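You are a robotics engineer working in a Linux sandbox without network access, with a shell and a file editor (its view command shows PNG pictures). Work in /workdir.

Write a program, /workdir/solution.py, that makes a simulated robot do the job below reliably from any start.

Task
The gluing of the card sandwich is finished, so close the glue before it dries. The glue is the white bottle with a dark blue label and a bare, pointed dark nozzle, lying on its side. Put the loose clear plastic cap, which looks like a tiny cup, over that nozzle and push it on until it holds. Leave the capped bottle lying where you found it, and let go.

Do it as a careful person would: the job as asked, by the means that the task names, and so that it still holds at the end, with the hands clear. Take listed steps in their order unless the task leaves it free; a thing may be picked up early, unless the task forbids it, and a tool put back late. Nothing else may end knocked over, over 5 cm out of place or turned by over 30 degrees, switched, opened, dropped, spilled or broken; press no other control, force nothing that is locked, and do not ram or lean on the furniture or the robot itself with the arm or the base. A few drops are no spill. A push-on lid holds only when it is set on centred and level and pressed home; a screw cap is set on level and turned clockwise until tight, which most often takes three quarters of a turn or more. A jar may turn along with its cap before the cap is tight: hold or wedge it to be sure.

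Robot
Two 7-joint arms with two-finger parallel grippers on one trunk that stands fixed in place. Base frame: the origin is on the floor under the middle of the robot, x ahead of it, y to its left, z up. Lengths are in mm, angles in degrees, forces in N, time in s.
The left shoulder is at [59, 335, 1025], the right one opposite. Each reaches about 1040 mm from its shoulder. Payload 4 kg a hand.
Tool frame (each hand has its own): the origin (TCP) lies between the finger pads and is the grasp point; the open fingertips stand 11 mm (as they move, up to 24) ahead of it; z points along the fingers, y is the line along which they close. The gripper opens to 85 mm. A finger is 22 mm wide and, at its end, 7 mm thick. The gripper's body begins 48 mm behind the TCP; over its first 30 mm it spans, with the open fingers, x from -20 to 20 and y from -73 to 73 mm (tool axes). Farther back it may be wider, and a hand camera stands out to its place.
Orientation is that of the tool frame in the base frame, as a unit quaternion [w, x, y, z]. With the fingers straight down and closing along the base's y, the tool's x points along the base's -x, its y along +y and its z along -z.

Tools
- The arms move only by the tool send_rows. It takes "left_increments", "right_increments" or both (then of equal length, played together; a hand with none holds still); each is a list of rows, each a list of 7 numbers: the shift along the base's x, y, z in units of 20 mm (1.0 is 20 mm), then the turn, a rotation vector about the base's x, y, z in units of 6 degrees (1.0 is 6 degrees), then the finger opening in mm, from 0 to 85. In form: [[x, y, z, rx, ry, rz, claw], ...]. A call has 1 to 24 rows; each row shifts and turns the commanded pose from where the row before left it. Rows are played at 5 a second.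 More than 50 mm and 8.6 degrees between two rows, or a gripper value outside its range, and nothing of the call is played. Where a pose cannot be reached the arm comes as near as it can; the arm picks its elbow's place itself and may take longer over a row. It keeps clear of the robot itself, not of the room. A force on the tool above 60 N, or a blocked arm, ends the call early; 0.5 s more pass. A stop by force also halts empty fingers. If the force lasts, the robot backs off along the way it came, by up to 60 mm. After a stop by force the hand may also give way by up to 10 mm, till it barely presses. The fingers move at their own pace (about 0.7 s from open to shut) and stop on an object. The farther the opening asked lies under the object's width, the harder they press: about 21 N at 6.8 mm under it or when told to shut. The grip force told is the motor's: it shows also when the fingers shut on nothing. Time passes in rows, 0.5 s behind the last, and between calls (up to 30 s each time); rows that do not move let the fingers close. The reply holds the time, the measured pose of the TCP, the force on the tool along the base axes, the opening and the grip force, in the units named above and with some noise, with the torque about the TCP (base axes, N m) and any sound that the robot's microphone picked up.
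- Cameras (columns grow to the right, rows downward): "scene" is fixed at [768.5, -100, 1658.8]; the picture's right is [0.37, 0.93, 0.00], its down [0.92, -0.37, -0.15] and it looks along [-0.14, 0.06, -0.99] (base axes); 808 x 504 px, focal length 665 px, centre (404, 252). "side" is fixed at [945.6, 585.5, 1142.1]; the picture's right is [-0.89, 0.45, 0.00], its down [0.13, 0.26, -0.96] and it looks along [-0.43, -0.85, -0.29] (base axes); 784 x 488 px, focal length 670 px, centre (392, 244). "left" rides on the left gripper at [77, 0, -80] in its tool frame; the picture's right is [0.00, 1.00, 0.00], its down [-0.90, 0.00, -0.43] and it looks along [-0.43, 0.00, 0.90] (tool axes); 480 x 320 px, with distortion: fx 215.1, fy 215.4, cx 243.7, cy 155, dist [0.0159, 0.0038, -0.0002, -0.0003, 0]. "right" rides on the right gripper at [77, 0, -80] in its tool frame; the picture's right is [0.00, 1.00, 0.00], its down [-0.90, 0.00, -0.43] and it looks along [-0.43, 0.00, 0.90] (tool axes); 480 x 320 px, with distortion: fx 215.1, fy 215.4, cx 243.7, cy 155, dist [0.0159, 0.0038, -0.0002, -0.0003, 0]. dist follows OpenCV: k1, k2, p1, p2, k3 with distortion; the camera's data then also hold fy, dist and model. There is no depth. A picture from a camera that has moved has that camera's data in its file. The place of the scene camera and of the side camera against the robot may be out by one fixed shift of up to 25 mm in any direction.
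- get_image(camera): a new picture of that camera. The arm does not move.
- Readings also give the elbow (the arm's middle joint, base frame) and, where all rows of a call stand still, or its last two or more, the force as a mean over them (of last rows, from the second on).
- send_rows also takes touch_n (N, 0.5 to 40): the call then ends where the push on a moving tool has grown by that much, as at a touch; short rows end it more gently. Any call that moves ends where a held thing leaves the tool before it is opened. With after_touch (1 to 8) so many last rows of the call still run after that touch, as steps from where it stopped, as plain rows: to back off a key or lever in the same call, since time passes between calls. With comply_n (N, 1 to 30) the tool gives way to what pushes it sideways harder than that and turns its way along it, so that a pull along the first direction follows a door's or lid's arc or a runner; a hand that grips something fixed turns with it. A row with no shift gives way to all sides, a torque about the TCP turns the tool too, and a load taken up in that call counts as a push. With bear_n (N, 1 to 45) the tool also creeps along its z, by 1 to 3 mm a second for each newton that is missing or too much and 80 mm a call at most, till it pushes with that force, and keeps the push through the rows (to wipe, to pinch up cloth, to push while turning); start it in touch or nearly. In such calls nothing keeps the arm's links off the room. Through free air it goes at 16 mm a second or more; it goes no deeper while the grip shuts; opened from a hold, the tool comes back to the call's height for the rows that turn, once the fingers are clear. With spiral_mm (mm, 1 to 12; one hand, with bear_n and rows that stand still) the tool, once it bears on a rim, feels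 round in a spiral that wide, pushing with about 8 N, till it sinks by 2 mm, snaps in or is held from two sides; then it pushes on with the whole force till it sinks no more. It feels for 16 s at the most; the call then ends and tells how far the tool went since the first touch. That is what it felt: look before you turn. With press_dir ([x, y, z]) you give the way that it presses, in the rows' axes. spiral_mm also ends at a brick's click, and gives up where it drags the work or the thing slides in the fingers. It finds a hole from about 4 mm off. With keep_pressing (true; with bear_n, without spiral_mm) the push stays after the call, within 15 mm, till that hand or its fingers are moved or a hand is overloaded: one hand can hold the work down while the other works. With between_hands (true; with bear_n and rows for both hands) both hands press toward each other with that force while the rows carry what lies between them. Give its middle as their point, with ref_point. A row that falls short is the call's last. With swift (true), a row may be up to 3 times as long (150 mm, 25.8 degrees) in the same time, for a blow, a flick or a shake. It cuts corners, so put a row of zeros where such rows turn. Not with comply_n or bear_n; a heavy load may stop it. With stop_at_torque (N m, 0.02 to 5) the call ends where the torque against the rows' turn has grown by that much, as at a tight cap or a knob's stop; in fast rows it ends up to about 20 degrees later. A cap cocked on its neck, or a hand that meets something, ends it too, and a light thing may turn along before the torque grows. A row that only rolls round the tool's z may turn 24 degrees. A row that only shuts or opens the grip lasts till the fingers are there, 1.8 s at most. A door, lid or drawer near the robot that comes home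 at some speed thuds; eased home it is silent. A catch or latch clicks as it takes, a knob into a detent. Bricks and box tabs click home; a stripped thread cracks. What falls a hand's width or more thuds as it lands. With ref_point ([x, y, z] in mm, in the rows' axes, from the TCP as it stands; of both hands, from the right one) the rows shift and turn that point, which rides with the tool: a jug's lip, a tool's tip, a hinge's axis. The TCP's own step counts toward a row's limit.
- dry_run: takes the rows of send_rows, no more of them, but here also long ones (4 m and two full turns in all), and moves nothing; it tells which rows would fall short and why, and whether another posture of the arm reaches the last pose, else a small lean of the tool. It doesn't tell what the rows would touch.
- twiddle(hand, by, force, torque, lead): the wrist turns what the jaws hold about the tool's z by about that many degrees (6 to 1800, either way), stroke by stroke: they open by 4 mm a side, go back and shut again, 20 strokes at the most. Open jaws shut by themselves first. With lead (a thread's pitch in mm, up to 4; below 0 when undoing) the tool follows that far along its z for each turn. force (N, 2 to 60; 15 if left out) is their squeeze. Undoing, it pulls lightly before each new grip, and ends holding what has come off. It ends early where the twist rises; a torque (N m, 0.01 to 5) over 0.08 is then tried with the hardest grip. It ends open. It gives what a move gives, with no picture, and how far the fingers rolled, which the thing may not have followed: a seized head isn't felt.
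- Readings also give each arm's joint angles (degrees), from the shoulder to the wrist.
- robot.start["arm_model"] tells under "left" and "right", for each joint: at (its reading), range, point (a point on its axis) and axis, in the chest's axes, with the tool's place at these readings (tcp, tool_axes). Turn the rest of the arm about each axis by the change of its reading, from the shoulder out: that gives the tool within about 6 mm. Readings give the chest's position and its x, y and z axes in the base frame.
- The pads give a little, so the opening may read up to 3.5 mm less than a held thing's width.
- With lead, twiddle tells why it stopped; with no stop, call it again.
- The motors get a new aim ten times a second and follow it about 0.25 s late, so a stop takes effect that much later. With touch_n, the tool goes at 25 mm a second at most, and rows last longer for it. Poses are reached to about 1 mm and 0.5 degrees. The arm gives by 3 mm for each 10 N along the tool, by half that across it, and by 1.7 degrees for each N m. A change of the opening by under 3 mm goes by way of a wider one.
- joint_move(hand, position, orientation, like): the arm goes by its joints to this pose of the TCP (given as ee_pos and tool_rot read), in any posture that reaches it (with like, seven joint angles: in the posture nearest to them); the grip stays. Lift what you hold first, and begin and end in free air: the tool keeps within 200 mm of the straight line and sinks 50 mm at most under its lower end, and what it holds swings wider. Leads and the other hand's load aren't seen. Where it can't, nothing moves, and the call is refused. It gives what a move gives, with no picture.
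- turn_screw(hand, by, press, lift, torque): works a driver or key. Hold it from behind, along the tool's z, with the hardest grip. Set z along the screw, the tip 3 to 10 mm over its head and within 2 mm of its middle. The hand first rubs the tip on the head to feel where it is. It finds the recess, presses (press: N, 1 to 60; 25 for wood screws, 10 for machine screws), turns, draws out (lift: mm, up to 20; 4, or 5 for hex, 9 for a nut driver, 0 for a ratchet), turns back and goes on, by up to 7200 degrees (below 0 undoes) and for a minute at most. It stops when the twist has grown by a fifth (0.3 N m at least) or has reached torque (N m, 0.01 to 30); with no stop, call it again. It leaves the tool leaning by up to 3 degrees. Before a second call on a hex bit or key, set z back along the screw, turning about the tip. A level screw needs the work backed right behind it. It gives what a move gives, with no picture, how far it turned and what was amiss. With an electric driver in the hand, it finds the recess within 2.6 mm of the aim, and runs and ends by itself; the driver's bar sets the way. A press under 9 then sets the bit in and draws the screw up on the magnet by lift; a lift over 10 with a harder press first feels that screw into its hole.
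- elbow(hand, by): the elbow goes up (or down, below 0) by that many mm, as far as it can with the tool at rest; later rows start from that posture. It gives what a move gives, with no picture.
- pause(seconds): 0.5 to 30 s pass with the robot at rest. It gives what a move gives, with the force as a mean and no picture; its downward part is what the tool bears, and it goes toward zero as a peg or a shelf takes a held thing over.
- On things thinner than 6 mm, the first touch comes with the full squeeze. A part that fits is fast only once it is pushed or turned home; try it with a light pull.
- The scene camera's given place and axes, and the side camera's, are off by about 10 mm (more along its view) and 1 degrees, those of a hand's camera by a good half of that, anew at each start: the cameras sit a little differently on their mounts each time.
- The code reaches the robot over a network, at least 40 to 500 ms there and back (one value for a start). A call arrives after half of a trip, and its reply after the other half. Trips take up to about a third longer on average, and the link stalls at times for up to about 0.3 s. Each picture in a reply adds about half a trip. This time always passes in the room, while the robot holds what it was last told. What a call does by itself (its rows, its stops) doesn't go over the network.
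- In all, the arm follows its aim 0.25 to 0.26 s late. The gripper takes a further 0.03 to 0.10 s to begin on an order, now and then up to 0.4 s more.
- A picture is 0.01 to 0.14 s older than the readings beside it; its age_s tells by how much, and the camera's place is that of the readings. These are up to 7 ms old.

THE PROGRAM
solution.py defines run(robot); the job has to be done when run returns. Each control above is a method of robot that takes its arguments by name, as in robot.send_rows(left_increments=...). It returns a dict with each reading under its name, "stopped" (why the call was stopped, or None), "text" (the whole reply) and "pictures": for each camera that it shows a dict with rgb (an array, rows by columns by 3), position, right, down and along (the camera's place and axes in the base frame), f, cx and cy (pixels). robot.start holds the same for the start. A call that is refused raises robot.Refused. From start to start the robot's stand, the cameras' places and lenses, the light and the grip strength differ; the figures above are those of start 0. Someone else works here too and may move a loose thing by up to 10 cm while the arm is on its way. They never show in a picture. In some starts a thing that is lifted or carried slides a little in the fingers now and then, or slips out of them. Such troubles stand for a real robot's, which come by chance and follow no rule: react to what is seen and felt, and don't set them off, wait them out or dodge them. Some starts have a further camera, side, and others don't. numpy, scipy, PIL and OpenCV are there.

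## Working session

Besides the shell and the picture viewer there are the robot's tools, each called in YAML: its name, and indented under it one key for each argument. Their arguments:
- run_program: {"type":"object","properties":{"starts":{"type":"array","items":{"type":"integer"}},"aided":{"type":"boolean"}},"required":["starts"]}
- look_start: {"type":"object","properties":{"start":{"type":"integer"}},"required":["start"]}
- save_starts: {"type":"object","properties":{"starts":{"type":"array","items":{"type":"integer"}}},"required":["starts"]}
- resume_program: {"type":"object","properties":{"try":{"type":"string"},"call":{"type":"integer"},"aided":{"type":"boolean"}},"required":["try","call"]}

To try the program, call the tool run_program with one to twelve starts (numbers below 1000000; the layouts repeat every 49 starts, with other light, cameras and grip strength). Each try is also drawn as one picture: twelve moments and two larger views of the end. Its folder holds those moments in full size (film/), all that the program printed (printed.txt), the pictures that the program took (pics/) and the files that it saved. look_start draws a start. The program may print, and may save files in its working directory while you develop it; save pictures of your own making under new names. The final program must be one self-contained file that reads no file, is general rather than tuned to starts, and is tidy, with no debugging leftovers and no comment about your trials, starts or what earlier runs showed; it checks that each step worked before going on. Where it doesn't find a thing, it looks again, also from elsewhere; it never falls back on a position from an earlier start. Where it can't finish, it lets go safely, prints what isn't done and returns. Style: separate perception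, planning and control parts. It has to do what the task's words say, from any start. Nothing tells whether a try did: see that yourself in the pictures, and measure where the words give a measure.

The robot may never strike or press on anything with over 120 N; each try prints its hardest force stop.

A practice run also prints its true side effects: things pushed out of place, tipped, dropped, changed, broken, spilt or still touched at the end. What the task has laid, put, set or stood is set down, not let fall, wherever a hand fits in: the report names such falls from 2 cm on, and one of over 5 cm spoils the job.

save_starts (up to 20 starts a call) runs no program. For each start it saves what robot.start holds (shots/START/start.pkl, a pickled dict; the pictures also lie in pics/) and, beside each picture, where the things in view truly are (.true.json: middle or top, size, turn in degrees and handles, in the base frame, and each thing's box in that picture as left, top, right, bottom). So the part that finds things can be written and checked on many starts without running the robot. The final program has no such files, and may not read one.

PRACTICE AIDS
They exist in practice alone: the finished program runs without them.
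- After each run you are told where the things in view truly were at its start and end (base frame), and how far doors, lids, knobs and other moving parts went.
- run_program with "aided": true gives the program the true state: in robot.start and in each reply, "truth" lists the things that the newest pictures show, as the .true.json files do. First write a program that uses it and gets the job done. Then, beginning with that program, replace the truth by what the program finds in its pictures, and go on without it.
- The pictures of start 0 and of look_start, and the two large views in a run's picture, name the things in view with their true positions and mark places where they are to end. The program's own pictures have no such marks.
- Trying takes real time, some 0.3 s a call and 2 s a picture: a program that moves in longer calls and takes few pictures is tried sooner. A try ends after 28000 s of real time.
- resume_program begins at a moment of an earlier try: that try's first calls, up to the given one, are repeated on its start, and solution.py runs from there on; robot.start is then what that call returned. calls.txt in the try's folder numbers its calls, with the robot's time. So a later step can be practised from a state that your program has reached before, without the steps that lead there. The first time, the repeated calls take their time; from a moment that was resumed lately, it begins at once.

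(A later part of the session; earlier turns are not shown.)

```bash
cd /workdir && ls . dev src && wc -l src/*.py && cat dev/mk.sh && cat src/a_head.py src/b_perc.py
```

```text
.:
dev
pics
runs
shots
solution.py
src
start0
v

dev:
ba.py
brief.py
cam.py
capset.py
crop.py
ed.py
exp1.py
exp2.py
exp3.py
exp4.py
explib.py
lg.py
list.py
load.py
matset.py
mk.sh
mont.py
mounts.pkl
pics.py
sum.py
t_cap.py
t_cap2.py
t_cap3.py
t_cap4.py
t_cap5.py
t_dims.py
t_find.py
t_held.py
t_ly.py
t_mat.py
t_mat2.py
t_mat3.py
t_mat4.py
t_mount.py
t_plan.py
t_rest.py
t_rim.py
t_sub.py
t_x.py
wrap.py
x_drop.py
x_lay.py

src:
a_head.py
b_perc.py
c_plan.py
d_ctrl.py
e_task.py
   99 src/a_head.py
  415 src/b_perc.py
  271 src/c_plan.py
  118 src/d_ctrl.py
  444 src/e_task.py
 1347 total
cd /workdir
if [ "$1" = final ]; then cat src/*.py > solution.py; else cat src/*.py dev/wrap.py $@ > solution.py; fi
python -m py_compile solution.py && rm -rf __pycache__ && wc -l solution.py
"""Put the clear cap on the glue bottle and leave the bottle lying where it was.

One hand takes the cap so that its camera looks through it. The other lifts the
bottle a little, with a grip too light to squeeze glue out. The two meet just
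above the table, where the cap is centred by sight, slid on and pressed home.

Lengths are in mm, angles in degrees, forces in N.
"""
import contextlib
import copy
import itertools
from collections import namedtuple

import cv2
import numpy as np
from scipy.spatial.transform import Rotation

# =============================================================================
# Geometry
# =============================================================================

UP = np.array([0.0, 0.0, 1.0])
TOOL_Y, TOOL_Z = np.eye(3)[1:]

Pose = namedtuple("Pose", "pos rot")        # a tool frame; rot's columns are its axes
Body = namedtuple("Body", "centre axis")    # the axis points to the nozzle or the mouth


class Trouble(Exception):
    """A step did not work."""


def norm(v):
    return np.linalg.norm(v, axis=-1)


def unit(v):
    v = np.asarray(v, float)
    return v / np.maximum(norm(v), 1e-9)[..., None]


def across(v, axis):
    """The part of v that is perpendicular to a unit axis."""
    return v - np.sum(v * axis, axis=-1, keepdims=True) * axis


def level(v):
    return across(v, UP)


def bearing(degrees):
    a = np.radians(degrees)
    return np.stack([np.cos(a), np.sin(a), np.zeros_like(a)], axis=-1)


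def angle(a, b):
    return np.degrees(np.arccos(np.clip(np.sum(unit(a) * unit(b), axis=-1), -1, 1)))


def turn(rotation_vector):
    return Rotation.from_rotvec(rotation_vector, degrees=True).as_matrix()


def turn_between(start, end):
    return Rotation.from_matrix(end @ start.T).as_rotvec(degrees=True)


def swing(a, b):
    """The rotation vector of the shortest turn from direction a to direction b."""
    return unit(np.cross(a, b)) * angle(a, b)


def frame(first, second):
    second = unit(across(second, first))
    return np.column_stack([first, second, np.cross(first, second)])


def shifted(pose, by):
    return Pose(pose.pos + by, pose.rot)


def to_tool(pose, body):
    return Body((body.centre - pose.pos) @ pose.rot, body.axis @ pose.rot)


def to_base(pose, body):
    return Body(pose.pos + pose.rot @ body.centre, pose.rot @ body.axis)


def agree(first, second, distance, degrees):
    return (norm(first.centre - second.centre) < distance
            and angle(first.axis, second.axis) < degrees)


def fingertip_reach(opening):
    """How far the fingertips stand ahead of the TCP; they swing on 57 mm links."""
    return np.sqrt(57.0 ** 2 - (opening / 2 - 5.2) ** 2) - 32.8


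# =============================================================================
# Perception: outlines of known shapes are matched to the edges in a picture
# =============================================================================

# An edge of a round thing runs from (place along the axis, radius) `start` to `end`:
#   side: both flanks    band: the near arc of a circle on the wall
#   ring: a full circle  end, inner: the arcs of an end face on and within the silhouette
# `shade` is 1 where the inside (of a band: the side ahead) is darker, -1 where it is
# lighter, and 0 where it may be either.
Edge = namedtuple("Edge", "kind start end points shade")
Shape = namedtuple("Shape", "name radius half_length edges contrast")
Outline = namedtuple("Outline", "pixel normal weight shade")
Sighting = namedtuple("Sighting", "body score")

BOTTLE = Shape("bottle", 19.5, 69.5, (
    Edge("side", (-65.0, 18.8), (27.0, 18.8), 9, 0),
    Edge("side", (32.0, 17.9), (49.0, 17.5), 5, 1),
    Edge("side", (56.0, 3.5), (68.0, 1.7), 4, 1),
    Edge("end", (50.4, 16.9), None, 16, 1),
    Edge("end", (-68.5, 18.6), None, 8, 0),
    Edge("band", (30.2, 18.5), None, 8, 1),
    Edge("band", (22.7, 19.3), None, 6, -1),
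    Edge("band", (-59.2, 19.3), None, 6, 1)), 0.02)
CAP = Shape("cap", 20.5, 19.5, (
    Edge("side", (-15.5, 18.9), (18.0, 20.6), 9, 1),
    Edge("side", (-11.0, 16.0), (15.0, 17.4), 5, -1),
    Edge("end", (19.5, 20.1), None, 12, 1),
    Edge("inner", (19.5, 19.6), None, 10, -1),
    Edge("end", (-18.0, 18.5), None, 12, 1),
    Edge("inner", (-18.0, 17.8), None, 10, 0),
    Edge("ring", (-17.5, 5.4), None, 10, 0)), 0.005)
# What the hand camera sees when it looks through the cap that it holds.
CAP_TOP = CAP._replace(edges=(Edge("ring", (-18.5, 18.3), None, 24, 1),
                              Edge("ring", (-18.0, 5.6), None, 24, 0)))
CAP_INSIDE = CAP._replace(edges=CAP_TOP.edges + (Edge("ring", (19.5, 19.4), None, 40, -1),))
COLLAR = BOTTLE._replace(edges=(Edge("ring", (50.0, 17.5), None, 32, 1),))
CAP_LYING = unit(bearing(np.arange(0.0, 360, 15)) + 0.05 * UP)     # its axis, as it tapers
REST_HEIGHT = 19.5      # of the centre of either thing over the table
SHOULDER = 53.0         # from the bottle's centre to the front of its collar
SEAT_DEPTH = 19.5       # how far the mouth of a cap pressed home has passed that front

LENS_PLACE = np.array([77.0, 0.0, -80.0])
LENS_AXES = np.array([[0, -0.9028, -0.43], [1, 0, 0], [0, -0.43, 0.9028]])
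# The silhouette of a wide open finger pad, as its hand's camera sees it (tool frame).
PAD_EDGES = np.array([[[11.0, 49.0, 1.0], [11.0, 49.0, 7.0]],
                      [[10.0, 48.0, 9.5], [10.0, 43.0, 9.5]],
                      [[7.0, 42.3, 11.0], [-6.0, 42.3, 11.0]],
                      [[-10.2, 42.3, 5.0], [-10.2, 42.3, -22.0]]])


class View:
    """A picture with its camera; `mount` corrects the camera's place and axes."""

    def __init__(self, picture, mount=np.zeros(6), opening=None):
        self.focal = np.array([picture["f"], picture.get("fy", picture["f"])])
        self.middle = np.array([picture["cx"], picture["cy"]], float)
        self.told = Pose(np.array(picture["position"], float),
                         frame(unit(picture["right"]), unit(picture["down"])))
        self.eye = self.told.pos + self.told.rot @ mount[:3]
        self.axes = self.told.rot @ turn(mount[3:])
        grey = np.asarray(picture["rgb"], np.float32) @ np.float32([0.35, 0.5, 0.15])
        if picture.get("dist") is not None:
            matrix = np.vstack([np.c_[np.diag(self.focal), self.middle], [0, 0, 1]])
            maps = cv2.initUndistortRectifyMap(matrix, np.array(picture["dist"], float), None,
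                                               matrix, grey.shape[::-1], cv2.CV_32FC1)
            grey = cv2.remap(grey, *maps, cv2.INTER_CUBIC, borderMode=cv2.BORDER_REPLICATE)
        self.light = np.log(np.maximum(grey, 0) + 0.3 * np.percentile(grey, 80))
        self.set_detail(self.blurred(0.7) - self.blurred(4.0))
        self.clear = np.pad(np.ones(np.subtract(grey.shape, 10), np.float32), 5)
        if opening is not None:
            self._hide_fingers(opening)

    def set_detail(self, detail):
        self.detail = np.float32(detail)
        self.gradient = np.dstack([cv2.Scharr(self.detail, -1, 1, 0),
                                   cv2.Scharr(self.detail, -1, 0, 1)]) / 32

    @property
    def tool(self):
        """The pose of the hand that carries this camera."""
        rot = self.told.rot @ LENS_AXES.T
        return Pose(self.told.pos - rot @ LENS_PLACE, rot)

    def blurred(self, sigma):
        return cv2.GaussianBlur(self.light, (0, 0), sigma)

    def project(self, points):
        local = (points - self.eye) @ self.axes
        return local[..., :2] / np.maximum(local[..., 2:], 1e-3) * self.focal + self.middle

    def on_plane(self, pixels, height):
        """Where the pixels' rays meet a level plane; far off for those that do not."""
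        rays = (pixels - self.middle) / self.focal @ self.axes.T[:2] + self.axes[:, 2]
        return self.eye + rays * (height - self.eye[2]) / np.minimum(rays[..., 2:], -0.05)

    def _hide_fingers(self, opening):
        gap, tip, tool = opening / 2, fingertip_reach(opening), self.tool
        parts = [((-11, 11), (gap - 0.5, gap + 8), (tip - 38, tip + 1)),
                 ((-8, 8), (gap + 5, gap + 14), (tip - 38, tip - 6)),
                 ((-19, 19), (gap + 2, gap + 32), (tip - 70, tip - 37)),
                 ((-20, 20), (0, 22), (-60, -47))]
        for side, part in itertools.product((-1, 1), parts):
            corners = np.array(list(itertools.product(*part))) * [1, side, 1]
            pixels = self.project(tool.pos + corners @ tool.rot.T)
            cv2.fillConvexPoly(self.clear, cv2.convexHull(np.int32(np.round(pixels))), 0)


def sample(image, pixels):
    """The image's values at an array of pixels; zero outside it."""
    flat = np.float32(np.clip(pixels, -9, 9999)).reshape(len(pixels), -1, 2)
    return cv2.remap(image, flat, None, cv2.INTER_LINEAR).reshape(
        pixels.shape[:-1] + image.shape[2:])


def table_from(other, view, table):
    """The detail of the table top in another view, laid over this one; masked where hidden."""
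    pixels = np.dstack(np.meshgrid(*map(np.arange, view.clear.shape[::-1])))
    source = np.float32(other.project(view.on_plane(pixels, table)))
    for _ in range(2):
        gain = 500 * view.clear * sample(other.clear, source)
        flow = cv2.calcOpticalFlowFarneback(gain * view.detail, gain * sample(other.detail, source),
                                            None, 0.5, 1, 51, 3, 5, 1.1, 0)
        source = sample(source, pixels + flow)
    return np.ma.array(cv2.remap(other.detail, source, None, cv2.INTER_CUBIC),
                       mask=sample(other.clear, source) < 1)


def unpatterned(view, others, table):
    """A view without the flat patterns that other views show too, and that hide clear plastic."""
    pattern = np.ma.median(np.ma.stack([table_from(other, view, table) for other in others]), 0)
    plain = copy.copy(view)
    plain.set_detail(view.detail - pattern.filled(0))
    plain.clear = view.clear * ~np.ma.getmaskarray(pattern)
    return plain


def draw(view, points, tangents, inward, weight, shade):
    """Project edge points given in the camera's axes; the normals point inward."""
    flat = points[..., :2] / np.maximum(points[..., 2:], 1e-3)
    along = unit(tangents[..., :2] - flat * tangents[..., 2:])
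    normal = along[..., ::-1] * [-1, 1]
    side = np.sum(normal * (inward[..., :2] - flat * inward[..., 2:]), axis=-1, keepdims=True)
    return Outline(flat * view.focal + view.middle, np.where(side < 0, -normal, normal),
                   weight, shade)


def edge_samples(edge, count, eye_along, eye_off):
    """Points of an edge as (place along the axis, radius, angle from the eye, shown)."""
    (place, radius), steps = edge.start, (np.arange(count) + 0.5) / count
    if edge.kind == "side":
        slope = (edge.end[1] - radius) / (edge.end[0] - place)
        flank = (radius + slope * (eye_along - place)) / eye_off
        run = np.tile(steps, 2) * (edge.end[0] - place)
        angles = np.arccos(np.clip(flank, -1, 1)) * np.repeat([1, -1], count)
        return place + run, radius + slope * run, angles, np.abs(flank) < 0.5
    flank = np.arccos(np.minimum(radius / eye_off, 1))
    near_arc = 0.85 * flank * (2 * steps - 1)
    if edge.kind == "band":
        return place, radius, near_arc, eye_off > radius + 0.3 * np.abs(eye_along - place)
    far_arc = np.pi + (np.pi - 1.15 * flank) * (2 * steps - 1)
    facing, opened = eye_along / place > 1, np.abs(eye_along - place) * radius > 2.5 * eye_off
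    if edge.kind == "end":
        return place, radius, np.where(facing, far_arc, near_arc), True
    if edge.kind == "inner":
        return place, radius, np.where(facing, near_arc, far_arc), opened
    return place, radius, 2 * np.pi * steps, opened


def outline(view, shape, bodies, density=1):
    """The outlines of a shape for a Body whose fields are arrays of poses."""
    centre = (np.atleast_2d(bodies.centre) - view.eye) @ view.axes
    axis = np.atleast_2d(bodies.axis) @ view.axes
    to_eye = across(-centre, axis)
    eye_along = -np.sum(centre * axis, axis=-1, keepdims=True)
    eye_off = np.maximum(norm(to_eye), 1e-6)[:, None]
    centre, axis, first = centre[:, None], axis[:, None], unit(to_eye)[:, None]
    second = np.cross(axis, first)
    parts = []
    for edge in shape.edges:
        samples = edge_samples(edge, edge.points * density, eye_along, eye_off)
        place, radius, angles, shown, _ = (
            a[..., None] for a in np.broadcast_arrays(*samples, eye_off))
        radial = np.cos(angles) * first + np.sin(angles) * second
        around = np.cos(angles) * second - np.sin(angles) * first
        parts.append(draw(view, centre + place * axis + radius * radial,
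                          axis if edge.kind == "side" else around,
                          axis if edge.kind == "band" else -radial,
                          shown[..., 0], np.full(shown.shape[:2], edge.shade)))
    lines = Outline(*(np.concatenate(field, axis=1) for field in zip(*parts)))
    return lines._replace(weight=lines.weight * sample(view.clear, lines.pixel))


def agreement(view, lines, contrast):
    """For each outline, how well the picture's edges follow it: about 0 (not) to 1."""
    gradient = sample(view.gradient, lines.pixel)
    darkening = -np.sum(gradient * lines.normal, axis=-1)
    energy = np.sum(gradient ** 2, axis=-1)
    votes = (2 * darkening ** 2 - energy) / (energy + contrast ** 2)
    votes = np.where(darkening * lines.shade < 0, np.minimum(votes, 0), votes)
    shown = np.maximum(lines.weight.sum(axis=1), 0.6 * lines.weight.shape[1])
    return np.sum(np.maximum(votes, -0.5) * lines.weight, axis=1) / shown


def edge_offsets(view, lines, contrast, reach):
    """How far along its normal each point of one outline is from an edge, and how surely."""
    pixel, normal, weight, shade = (field[0] for field in lines)
    steps = np.arange(-reach, reach + 0.01, 0.5)
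    grid = (pixel[:, None, None] + steps[:, None, None] * normal[:, None, None]
            + np.array([[-1], [0], [1]]) * (normal[:, ::-1] * [-1, 1])[:, None, None])
    gradient = sample(view.gradient, grid).mean(axis=2)
    darkening = -np.sum(gradient * normal[:, None], axis=-1)
    strength = np.where(shade[:, None] == 0, np.abs(darkening),
                        np.maximum(darkening * shade[:, None], 0))
    rows = np.arange(len(pixel))
    best = 1 + np.argmax((strength * np.exp(-0.5 * (steps / reach) ** 2))[:, 1:-1], axis=1)
    near = np.abs(np.arange(len(steps)) - best[:, None]) <= 3
    crest = near * np.maximum(strength - 0.6 * strength[rows, best][:, None], 0) + 1e-12
    sure = strength[rows, best] ** 2 / (np.sum(gradient[rows, best] ** 2, -1) + contrast ** 2)
    return crest @ steps / crest.sum(axis=1), weight * sure ** 2


def fit_outline(views, lines_for, start, spread, contrast):
    """Robust least squares of outline parameters that are expected within `spread` of 0."""
    values, spread = np.array(start, float), np.asarray(spread, float)
    nudges = np.vstack([np.zeros(len(values)), 0.01 * np.eye(len(values))])
    for reach, tolerance in ((4, 2.0), (3, 1.2), (2.5, 0.8), (2, 0.6), (2, 0.5), (2, 0.5)):
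        matrix, pull = np.diag(spread ** -2.0), -values / spread ** 2
        for view in views:
            lines = lines_for(view, values + nudges)
            offsets, weight = edge_offsets(view, lines, contrast, reach)
            slopes = np.sum((lines.pixel[1:] - lines.pixel[0]) * lines.normal[0], -1) / 0.01
            weight = weight / (1 + (offsets / tolerance) ** 2)
            matrix += slopes * weight @ slopes.T
            pull += slopes @ (weight * offsets)
        values += np.linalg.solve(matrix, pull)
    return values


def grid_of(*ranges):
    return np.stack(np.meshgrid(*ranges, indexing="ij"), axis=-1).reshape(-1, len(ranges))


def span(limit, step):
    return step * np.arange(-(limit // step), limit // step + 1)


def finger_outline(view, mounts):
    """The outlines of the open finger pads for an array of camera mounts."""
    starts, ends = np.concatenate([PAD_EDGES, PAD_EDGES * [1, -1, 1]]).transpose(1, 0, 2)
    tangents = np.repeat(ends - starts, 6, axis=0)
    points = np.linspace(starts, ends, 6, axis=1).reshape(-1, 3)
    inward = np.sign(points[:, 1:2]) * [0, 45, 0] + [0, 0, -8] - points
    axes = LENS_AXES @ turn(mounts[:, 3:])
    eyes = LENS_PLACE + mounts[:, None, :3] @ LENS_AXES.T
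    ones = np.ones((len(mounts), len(points)))
    return draw(view, (points - eyes) @ axes, tangents @ axes, inward @ axes, ones, ones)


def find_mount(views):
    """How a hand camera sits on its mount, from pictures of its wide open fingers."""
    shifts = grid_of(span(16, 1), span(16, 1), span(16, 2), [0], [0], [0])
    scores = sum(agreement(view, finger_outline(view, shifts), 0.1) for view in views)
    return fit_outline(views, finger_outline, shifts[np.argmax(scores)],
                       [6, 6, 6, 0.3, 0.3, 0.3], 0.05)


def find_table(first, second):
    """The height at which two views of the table top agree best, and how well they do."""
    between = (first.eye + second.eye) / 2
    plane = grid_of(np.arange(0, 600, 4), span(400, 4), [0]).reshape(150, -1, 3) + level(between)
    details = [view.blurred(1.5) - view.blurred(6.0) for view in (first, second)]

    def match(height):
        pixels = [view.project(plane + height * UP) for view in (first, second)]
        both = sample(first.clear, pixels[0]) * sample(second.clear, pixels[1])
        a, b = (sample(detail, at) * both for detail, at in zip(details, pixels))
        return np.sum(a * b) / (np.sqrt(np.sum(a * a) * np.sum(b * b)) + 1.0)

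    rough = max(between[2] - np.arange(150, 650, 6), key=match)
    height = max(rough + span(6, 1), key=match)
    return height, match(height)


def scores_of(views, shape, bodies, density=1):
    """The mean agreement of many poses, taken in portions to spare memory."""
    portions = [Body(bodies.centre[i:i + 2000], bodies.axis[i:i + 2000])
                for i in range(0, len(bodies.centre), 2000)]
    return np.concatenate([
        np.mean([agreement(view, outline(view, shape, portion, density), shape.contrast)
                 for view in views], axis=0) for portion in portions])


def fit_body(views, shape, guess, axes, spread, starts, pivot=0.0):
    """Fit a pose near a guess, and score it.

    The six parameters shift the point `pivot` of the axis (mm) and bend the axis
    (degrees) along the columns of `axes`. The fit begins at the best row of `starts`.
    """
    def bodies(values):
        axis = unit(guess.axis + np.radians(values[..., 3:]) @ axes.T)
        return Body(guess.centre + values[..., :3] @ axes.T + pivot * (guess.axis - axis), axis)

    def lines_for(view, values):
        return outline(view, shape, bodies(values), density=3)

    start = starts[np.argmax(scores_of(views, shape, bodies(starts)))]
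    values = fit_outline(views, lines_for, start, spread, shape.contrast)
    return Sighting(bodies(values), scores_of(views, shape, bodies(values[None]), density=3)[0])


def resting_guesses(view, shape, table):
    """Poses on the table that the picture gives some reason to try."""
    if shape is BOTTLE:         # a dark patch may be the top of the collar
        darkness = view.blurred(12.0) - view.blurred(2.0)
        likely = (darkness > 0.08) & (view.blurred(2.0) < np.percentile(view.light, 70) - 0.35)
        axes, ahead, above = bearing(np.arange(0.0, 360, 6)), 40.0, 14.0
    else:                       # faint detail may be the middle of the cap
        likely = cv2.GaussianBlur(norm(view.gradient), (0, 0), 4.0) > 0.4 * shape.contrast
        likely &= cv2.GaussianBlur(np.abs(view.detail), (0, 0), 2.0) < 0.1
        axes, ahead, above = np.vstack([-UP, UP, CAP_LYING]), 0.0, 0.0
    pixels = np.argwhere(likely & (view.clear > 0))[:, ::-1]
    places = view.on_plane(pixels, table + REST_HEIGHT + above) - above * UP
    places[:, :2] = 4 * np.round(places[:, :2] / 4)
    places = np.unique(np.round(places, 1), axis=0)
    return Body((places[:, None] - ahead * axes).reshape(-1, 3), np.tile(axes, (len(places), 1)))


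def clutter(views, shape, centres):
    """What to take off the scores at places with edges all round, which may match by chance."""
    busy, shown = 0, 1e-6
    for view in views:
        sight = unit(centres - view.eye)[:, None]
        ring = unit(across(bearing(np.arange(0.0, 360, 9)) @ view.axes.T, sight))
        pixels = view.project(centres[:, None] + (shape.half_length + 13) * ring)
        energy, clear = np.sum(sample(view.gradient, pixels) ** 2, -1), sample(view.clear, pixels)
        busy += np.sum(clear * energy / (energy + (2 * shape.contrast) ** 2), axis=1)
        shown += np.sum(clear, axis=1)
    return 0.4 * busy / shown


def fit_resting(views, shape, guess):
    """Fit the pose of a thing that lies or stands on the table."""
    lying = abs(guess.axis[2]) < 0.5
    axes = frame(unit(level(guess.axis)), np.cross(UP, guess.axis)) if lying else np.eye(3)
    starts = grid_of(span(3, 1), span(3, 1), span(3, 3), [0], span(6 * lying, 2), [0])
    spread = [9, 9, 1, 0.01, 9 if lying else 0.01, 0.01]
    body, score = fit_body(views, shape, guess, axes, spread, starts)
    return Sighting(body, score - clutter(views, shape, body.centre[None])[0])


def find_resting(views, shape, table, around, radius):
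    """Sightings of a thing on the table near a place, in all of some views; the best first."""
    guesses = resting_guesses(views[0], shape, table)
    near = norm(level(guesses.centre - around)) < radius
    if not near.any():
        return []
    centres, axes = guesses.centre[near], guesses.axis[near]
    places, which = np.unique(centres, axis=0, return_inverse=True)
    scores = scores_of(views, shape, Body(centres, axes))
    if shape is not BOTTLE:
        scores -= clutter(views, shape, places)[which.ravel()]
    found = []
    for _ in range(14):
        best = np.argmax(scores)
        found.append(fit_resting(views, shape, Body(centres[best], axes[best])))
        scores[(norm(centres - centres[best]) < 10) & (axes @ axes[best] > 0.6)] = -1
    return sorted(found, key=lambda sighting: -sighting.score)


def find_changes(view, earlier, table):
    """Sightings of small things that lie where an earlier view from the same pose had none."""
    def size(detail):
        return np.sqrt(cv2.GaussianBlur(cv2.GaussianBlur(detail, (0, 0), 1.0) ** 2, (0, 0), 3.0))

    new = unpatterned(view, [earlier], table)
    change = (np.minimum(size(new.detail * new.clear), size(view.detail))
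              / (0.1 * size(view.detail - new.detail) + 0.01))
    ring = cv2.circle(np.zeros((53, 53), np.float32), (26, 26), 24, 1, 4)
    lone = (change - 2.5 * cv2.filter2D(change, -1, ring / ring.sum())) * cv2.erode(
        new.clear, np.ones((21, 21)))
    peaks = np.argwhere((lone == cv2.dilate(lone, np.ones((31, 31)))) & (lone > 0.8))
    places = view.on_plane(peaks[:, ::-1], table + REST_HEIGHT)
    return [Sighting(Body(place, UP), score) for place, score in zip(places, lone[tuple(peaks.T)])]


def find_held_cap(view, guess):
    """The cap between this camera's fingers, where it may have slid or swivelled."""
    axes = frame(guess.axis, view.tool.rot[:, 1])
    shifts = grid_of(span(28, 4), span(4, 0.8), span(20, 0.8), [0], [0], [0])
    top, _ = fit_body([view], CAP_TOP, guess, axes, [20, 5, 20, 0.01, 0.01, 0.01], shifts)
    bends = grid_of([0], [0], [0], [0], span(7, 1), span(25, 1))
    return fit_body([view], CAP_INSIDE, top, axes, [5, 2, 2, 0.01, 3, 15], bends, -CAP.half_length)


def cap_stayed(view, cap):
    """Whether the top of a held cap still shows where it was measured."""
    axes = frame(cap.axis, view.tool.rot[:, 1])
    shifts = grid_of(span(12, 4), span(1, 1), span(6, 0.6), [0], [0], [0])
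    top, score = fit_body([view], CAP_TOP, cap, axes, [9, 2, 9, 0.01, 0.01, 0.01], shifts)
    sight = unit(cap.centre - CAP.half_length * cap.axis - view.eye)
    moved = top.centre - cap.centre
    return score > 0.3 and norm(across(moved, sight)) < 1.0 and abs(moved @ sight) < 6


def find_held_bottle(view, guess):
    """The bottle between this camera's fingers, where it may have slid or swivelled."""
    starts = grid_of(span(30, 1.5), span(1, 1), span(8, 4), [0], [0], span(20, 4))
    return fit_body([view], BOTTLE, guess, frame(guess.axis, view.tool.rot[:, 1]),
                    [20, 0.3, 0.5, 0.01, 0.3, 2], starts, (view.tool.pos - guess.centre) @ guess.axis)


def find_collar(view, guess):
    """The bottle seen from the front; its axis is taken as known."""
    starts = grid_of(span(16, 4), span(14, 1), span(14, 1), [0], [0], [0])
    return fit_body([view], COLLAR, guess, frame(guess.axis, UP), [3, 9, 9, 0.01, 0.01, 0.01], starts)
```

```bash
cd /workdir && cat src/e_task.py
```

```text
# =============================================================================
# The job
# =============================================================================

ATTEMPTS = 14
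GLIMPSED, SEEN, SEEN_SHARPLY = 0.33, 0.40, 0.68     # outline scores
FIRM_GRIP = 32.0                                    # the opening asked for it
WORK_AREA = np.array([550.0, 0.0, 0.0]), 520.0       # the middle and radius of what is searched
ENTRY_GAP = 7.0                                     # where the cap is centred on the collar
# Where the mouth is aimed, one try after another: so far above and beside the collar's middle.
AIMS = ((0.4, 0), (1.4, 0), (0.2, 1.1), (0.2, -1.1), (-0.8, 0), (1.3, 1.2), (1.3, -1.2))


class Item:
    """The bottle or the cap, and what is known of it."""

    def __init__(self, shape):
        self.shape, self.name = shape, shape.name
        self.hand = None        # the hand that deals with it
        self.place = None       # the Body where it was last known to be
        self.untouched = False  # whether it was seen resting there and left alone since
        self.hold = None        # the Body in that hand's frame, while it is held
        self.home = None        # the Body where it lay when it was first taken


class Job:
    def __init__(self, robot):
        self.link = Link(robot)
        self.hands = [Hand(self.link, "left"), Hand(self.link, "right")]
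        self.items = self.cap, self.bottle = Item(CAP), Item(BOTTLE)
        self.table = -np.inf
        self.overviews = []
        self.capped = self.returned = False

    def do(self):
        """Work through the steps; after a trouble, go on from what is then in hand."""
        for _ in range(ATTEMPTS):
            try:
                if not self.cap.hand:
                    self.survey()
                if not self.capped:
                    self.fetch_cap()
                    self.fetch_bottle()
                    self.join()
                self.put_back()
                return
            except Trouble as trouble:
                print(f"Trouble: {trouble}.")
                self.note_grips()

    # ---- moving about -------------------------------------------------------

    def note_grips(self):
        """Note where the held things are; returns those that are held no longer."""
        held = [item for item in self.items if item.hold]
        for item in held:
            item.place = to_base(item.hand.pose, item.hold)
            item.hold = item.hold if item.hand.loaded else None
        return [item for item in held if not item.hold]

    def check_grips(self):
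        for item in self.note_grips():
            raise Trouble(f"the {item.name} is not between the fingers")

    def lying(self):
        """The things that rest on the table on their own."""
        loose = [self.bottle] if self.capped else self.items
        return [item for item in loose if item.place and not item.hold]

    def balls(self, hand):
        """The room that a hand and its load take up."""
        return np.vstack([hand_balls(hand.opening)] + [
            body_balls(item.shape, item.hold) for item in self.items
            if item.hold and item.hand is hand])

    def route(self, hand, pose, then=()):
        """A route to a pose that the arm can follow, and go on from as given; or None."""
        things = [item.place.centre for item in self.lying()]
        routes = plan_routes(hand.arm, hand.pose, pose, self.balls(hand), self.table, things,
                             keep_level=self.bottle.hold and self.bottle.hand is hand)
        return next((route for route in routes if hand.can_follow([*route, *then])), None)

    def travel(self, hand, route):
        try:
            hand.move(route, CARRY if hand.loaded else TRAVEL)
        finally:
            self.check_grips()

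    def go(self, hand, poses):
        """Go to the first of some poses that can be reached; tells whether one could."""
        route = next(filter(None, (self.route(hand, pose) for pose in poses)), None)
        if route:
            self.travel(hand, route)
        return bool(route)

    def make_room(self, hand, place):
        """Move the other hand to its own side of a place where this one is to work."""
        other, = (each for each in self.hands if each is not hand)
        lacking = 230 - (other.pose.pos - place) @ other.arm.aside
        if lacking > 10:
            self.go(other, [shifted(other.pose, share * (lacking + 30) * other.arm.aside)
                            for share in (1, 0.7, 0.4)])

    # ---- finding things -----------------------------------------------------

    def look_from(self, hands, poses):
        for hand, pose in zip(hands, poses):
            self.make_room(hand, pose.pos)
            self.go(hand, [pose])
        return [hand.look() for hand in hands]

    def survey(self):
        """Measure the table's height, find both things, and give each to a hand."""
        for poses in zip(*(plan_lookouts(hand.arm) for hand in self.hands)):
            self.overviews = self.look_from(self.hands, poses)
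            height, match = find_table(*self.overviews)
            if match > 0.25:
                break
        else:
            raise Trouble("the table top was not made out")
        self.table = height
        self.search(self.bottle)
        self.search(self.cap)
        cap_is_left = self.cap.place.centre[1] > self.bottle.place.centre[1]
        self.cap.hand, self.bottle.hand = self.hands if cap_is_left else self.hands[::-1]
        self.overviews = []

    def far_views(self, hands):
        """Sets of views of the whole work area, each from somewhere else."""
        yield self.overviews
        for poses in zip(*(plan_lookouts(hand.arm) for hand in hands)):
            yield self.look_from(hands, poses)
        yield [View(self.link.picture("scene"))]

    def likely_places(self, item, hands):
        if item.place:
            yield level(item.place.centre) + (self.table + REST_HEIGHT) * UP
        for views in self.far_views(hands):
            found = [(-score, body.centre) for view in views
                     for body, score in find_resting(view, item.shape, self.table, *WORK_AREA)]
            yield from (place for cost, place in cheapest(found, 6) if -cost > GLIMPSED)

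    def search(self, item):
        """Look at one likely place after another from close by, till the thing is seen."""
        hands, tried = [item.hand] if item.hand else self.hands, []
        for hand in hands:
            if hand.opening < WIDE_OPEN:
                self.draw_back(hand)
        for place in self.likely_places(item, hands):
            if all(norm(place - other) > 50 for other in tried):
                tried.append(place)
                hand = min(hands, key=lambda each: norm(place - each.arm.shoulder))
                self.make_room(hand, place)
                if any(self.go(hand, [pose]) and self.sight(item, hand, place)
                       for pose in plan_close_looks(hand.arm, place)):
                    return
        raise Trouble(f"the {item.name} was not found")

    def sight(self, item, hand, near):
        """Update a thing's place from a new picture; tells whether it was seen."""
        found = find_resting(hand.look(), item.shape, self.table, near, 130)
        seen = bool(found) and found[0][1] > SEEN
        if seen:
            item.place, item.untouched = found[0][0], True
            self.table += (item.place.centre[2] - REST_HEIGHT - self.table) / 2
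        return seen

    # ---- taking and setting down --------------------------------------------

    def rake(self, item):
        """Roll a thing that lies too far off to be gripped toward the robot."""
        hand = item.hand
        item.home, item.untouched = item.home or item.place, False
        for start, end in plan_rakes(hand.arm, item.place):
            route = self.route(hand, shifted(start, 30 * UP), then=[start, end])
            if route:
                self.travel(hand, route)
                hand.set_opening(4)
                hand.feel(start.pos - hand.pose.pos, 2, APPROACH)
                hand.feel(end.pos - start.pos, 3, APPROACH)
                hand.shift(30 * UP, CARRY)
                return
        raise Trouble(f"the {item.name} cannot be reached")

    def hover_over(self, item, plan):
        """Go to where the best possible grasp begins; returns that grasp, or None."""
        others = [body_balls(each.shape, each.place) for each in self.lying() if each is not item]
        self.make_room(item.hand, item.place.centre)
        for grasp in plan(item.place, np.vstack([NO_BALLS] + others)):
            route = self.route(item.hand, hover(grasp.pose), then=[grasp.pose])
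            if route:
                self.travel(item.hand, route)
                return grasp
        return None

    def reach_over(self, item, plan):
        """Hover over a thing once two looks agree on its place; returns the grasp to make."""
        steady = False
        for _ in range(8):
            expected = item.place
            grasp = self.hover_over(item, plan)
            if not grasp:
                self.rake(item)
            elif steady or (self.sight(item, item.hand, expected.centre)
                            and agree(expected, item.place, 5, 5)):
                return grasp._replace(pose=carried(grasp.pose, expected, item.place))
            self.search(item)
            steady = agree(expected, item.place, 5, 8)
        raise Trouble(f"the {item.name} did not come to lie still within reach")

    def take(self, item, plan):
        """Grip a thing where it rests; `plan` gives the grasps for its place and obstacles."""
        hand = item.hand
        if not item.untouched:
            self.search(item)
        grasp = self.reach_over(item, plan)
        item.untouched = False
        hand.set_opening(grasp.opening)
        hand.follow([hover(grasp.pose, 35), grasp.pose], APPROACH, touch_n=4)
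        if norm(hand.pose.pos - grasp.pose.pos) > 5:
            raise Trouble(f"the fingers met something on their way to the {item.name}")
        if item is self.bottle and not self.capped:
            hand.grip_gently(2 * BOTTLE.radius)
        else:
            hand.set_opening(FIRM_GRIP)
        if not hand.loaded:
            raise Trouble(f"the fingers missed the {item.name}")
        item.hold, item.home = grasp.hold, item.home or item.place

    def draw_back(self, hand):
        """Open the fingers, at first only as far as the table allows, and draw them back."""
        hand.set_opening(max(hand.opening, 50))
        hand.follow([hover(hand.pose, 60)], CARRY)
        hand.set_opening(WIDE_OPEN)

    def set_down(self, item, goals):
        """Lower a held thing onto the table and let go of it.

        It goes to the best of the (cost, body) goals that can be reached, if any can.
        """
        hand = item.hand
        placings = [(extra, *hand.arm.placing(item.hold, goal, self.table - 3))
                    for extra, goal in goals]
        ranked = cheapest([(extra + cost, pose) for extra, cost, pose in placings], len(goals))
        self.go(hand, [shifted(pose, 12 * UP) for _, pose in ranked])
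        height = lowest(hand.pose, self.balls(hand)) - self.table
        if not hand.feel(-(max(height, 0) + 20) * UP, 2):
            raise Trouble(f"no table was felt under the {item.name}")
        hand.follow([shifted(hand.pose, UP)], APPROACH)
        item.place, item.hold = to_base(hand.pose, item.hold), None
        self.draw_back(hand)

    def fetch_cap(self):
        """Take the cap from behind; one that lies awkwardly is first turned over."""
        cap, arm = self.cap, self.cap.hand.arm

        def plan(body, obstacles):
            yield from plan_grasps(arm, cap_holds(), body, [(0, body)], obstacles)
            yield from plan_turnovers(arm, body, (cap.home or body).centre, obstacles)

        for _ in range(4):
            if cap.hold and fit_for_joining(cap.hold):
                return
            if cap.hold:
                self.set_down(cap, cap_rests(arm, cap.home.centre))
            self.take(cap, plan)
        raise Trouble("the cap was not turned the right way")

    def fetch_bottle(self):
        bottle, arm = self.bottle, self.bottle.hand.arm

        def plan(body, obstacles):
            goals = bottle_rests(arm, bottle.home or body)
            return plan_grasps(arm, bottle_holds(), body, goals, obstacles)

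        if not bottle.hold:
            self.take(bottle, plan)

    def measure_bottle(self):
        """See how the bottle now sits between the fingers."""
        bottle = self.bottle
        view = bottle.hand.look()
        body, score = find_held_bottle(view, to_base(view.tool, bottle.hold))
        if score > 0.2:
            bottle.place, bottle.hold = body, to_tool(view.tool, body)

    # ---- joining ------------------------------------------------------------

    def meetings(self):
        bottle, cap = self.bottle, self.cap
        meetings = plan_meetings(bottle.hand.arm, bottle.hold, cap.hand.arm, cap.hold,
                                 (bottle.home.centre, cap.home.centre), self.table)
        if not meetings:
            self.set_down(bottle, bottle_rests(bottle.hand.arm, bottle.home))
            raise Trouble("the hands cannot meet as they hold the things")
        return meetings

    def inspect_cap(self, waiting):
        """Measure the cap between the fingers against the bare table."""
        cap, measures = self.cap, []
        for pose in plan_inspections(cap.hand.arm, cap.hold, waiting, self.table):
            if self.go(cap.hand, [pose]):
                view = cap.hand.look()
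                body, score = find_held_cap(view, to_base(view.tool, cap.hold))
                measures.append((-score, to_tool(view.tool, body)))
                if score > SEEN_SHARPLY:
                    break
        clear = [hold for cost, hold in cheapest(measures, 1) if -cost > SEEN]
        cap.hold = clear[0] if clear else cap.hold
        if not (clear and fit_for_joining(cap.hold)):
            self.set_down(cap, cap_rests(cap.hand.arm, cap.home.centre))
            raise Trouble("the cap sat badly between the fingers")

    def bring_together(self):
        """Hold the bottle out, and the cap in line with it a little way off."""
        bottle, cap = self.bottle, self.cap
        for meeting in self.meetings():
            if self.route(cap.hand, meeting.cap_pose) and self.route(bottle.hand, meeting.bottle_pose):
                break
        else:
            raise Trouble("the hands cannot reach a place to meet")
        waiting = to_base(meeting.cap_pose, cap.hold)
        self.inspect_cap(waiting)
        presented = to_base(meeting.bottle_pose, bottle.hold)
        pose = meeting.bottle_pose
        for _ in range(3):
            if not self.go(bottle.hand, [pose]):
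                raise Trouble("the bottle cannot be held out")
            self.measure_bottle()
            if agree(bottle.place, presented, 12, 5):
                break
            pose = carried(bottle.hand.pose, bottle.place, presented)
        pose = carried(meeting.cap_pose, to_base(meeting.cap_pose, cap.hold),
                       cap_before(bottle.place, STAND_OFF))
        if not self.go(cap.hand, [pose]):
            raise Trouble("the cap cannot be brought before the nozzle")

    def centre_cap(self, aim):
        """Bring the mouth just before the collar by sight; returns the gap between them."""
        bottle, cap = self.bottle, self.cap
        for tolerance in (0.5, 0.5, 0.5, 0.6, 0.8, 1.0, 1.3):
            view = cap.hand.look()
            held = to_base(view.tool, cap.hold)
            if not cap_stayed(view, held):
                raise Trouble("the cap has slid between the fingers")
            bottle.place, score = find_collar(view, bottle.place)
            if score < GLIMPSED:
                raise Trouble("the collar was not seen through the cap")
            bottle.hold = to_tool(bottle.hand.pose, bottle.place)
            goal = cap_before(bottle.place, ENTRY_GAP)
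            goal = goal._replace(centre=goal.centre + frame(goal.axis, UP)[:, 1:] @ aim)
            miss = held.centre - goal.centre + CAP.half_length * (held.axis - goal.axis)
            if norm(across(miss, goal.axis)) < tolerance and abs(miss @ goal.axis) < 3:
                return ENTRY_GAP - miss @ goal.axis
            cap.hand.move([carried(cap.hand.pose, held, goal)], APPROACH, touch_n=3)
        raise Trouble("the cap was not centred on the collar")

    def slide_on(self):
        """Slide the cap over the collar to its seat; where its rim catches, aim anew."""
        hand, inward = self.cap.hand, -self.bottle.place.axis
        for aim in AIMS:
            gap, start = self.centre_cap(aim), hand.pose
            touched = any(hand.feel(way * inward, 2.5) for way in (gap + SEAT_DEPTH + 6, 10))
            self.check_grips()
            if not touched:
                raise Trouble("the cap did not come to its seat")
            if (hand.pose.pos - start.pos) @ inward - gap > SEAT_DEPTH / 2:
                return
            hand.move([start], APPROACH)
        raise Trouble("the cap's rim kept catching on the collar")

    def press_home(self):
        """Press harder and harder till the cap snaps on, and try it with a pull."""
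        hand, inward = self.cap.hand, -self.bottle.place.axis
        for force in (13, 18, 24):
            hand.feel((10 + 2.5 * force) * inward, force, APPROACH)
            self.check_grips()
            if self.link.heard_snap:
                break
        if not hand.feel(-25 * inward, 3 if self.link.heard_snap else 8):
            raise Trouble("the cap does not hold")

    def join(self):
        bottle, cap = self.bottle, self.cap
        self.bring_together()
        waiting, gentle = cap.hand.pose, bottle.hand.opening
        self.link.heard_snap = False
        try:
            self.slide_on()
            bottle.hand.set_opening(gentle - 3.3)   # firmer only now that the nozzle is covered
            self.press_home()
            self.capped, cap.hold = True, None
            cap.hand.set_opening(56)
        finally:
            if bottle.hand.opening < gentle and not self.capped:
                bottle.hand.set_opening(gentle)
            out = (waiting.pos - cap.hand.pose.pos) @ bottle.place.axis
            cap.hand.shift(max(out, 0) * bottle.place.axis)
        self.draw_back(cap.hand)
        self.measure_bottle()
        self.make_room(bottle.hand, bottle.hand.pose.pos)

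    # ---- finishing ----------------------------------------------------------

    def put_back(self):
        """Lay the capped bottle where it was found, and see that it lies there."""
        bottle = self.bottle
        for _ in range(3):
            if bottle.hold:
                self.set_down(bottle, bottle_rests(bottle.hand.arm, bottle.home))
            self.search(bottle)
            self.returned = agree(bottle.place, bottle.home, 38, 20)
            if self.returned:
                return
            self.fetch_bottle()
        raise Trouble("the bottle did not stay in its place")

    def withdraw(self):
        """Set down whatever is still held, and take the hands clear."""
        for item in self.items:
            if item.hold:
                with contextlib.suppress(Trouble):
                    self.set_down(item, [(0, item.home)])
        for hand in self.hands:
            with contextlib.suppress(Trouble):
                if hand.loaded:
                    hand.feel(-70 * UP, 2)
                if hand.opening < WIDE_OPEN:
                    self.draw_back(hand)
                self.go(hand, [resting_pose(hand.arm), shifted(hand.pose, 100 * UP)])


def run(robot):
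    job = Job(robot)
    job.do()
    job.withdraw()
    if not job.capped:
        print("Not done: the cap is not on the glue bottle.")
    elif not job.returned:
        print("Not done: the capped bottle was not seen lying where it was found.")
    else:
        print("Done: the glue is closed and lies where it was found.")
```

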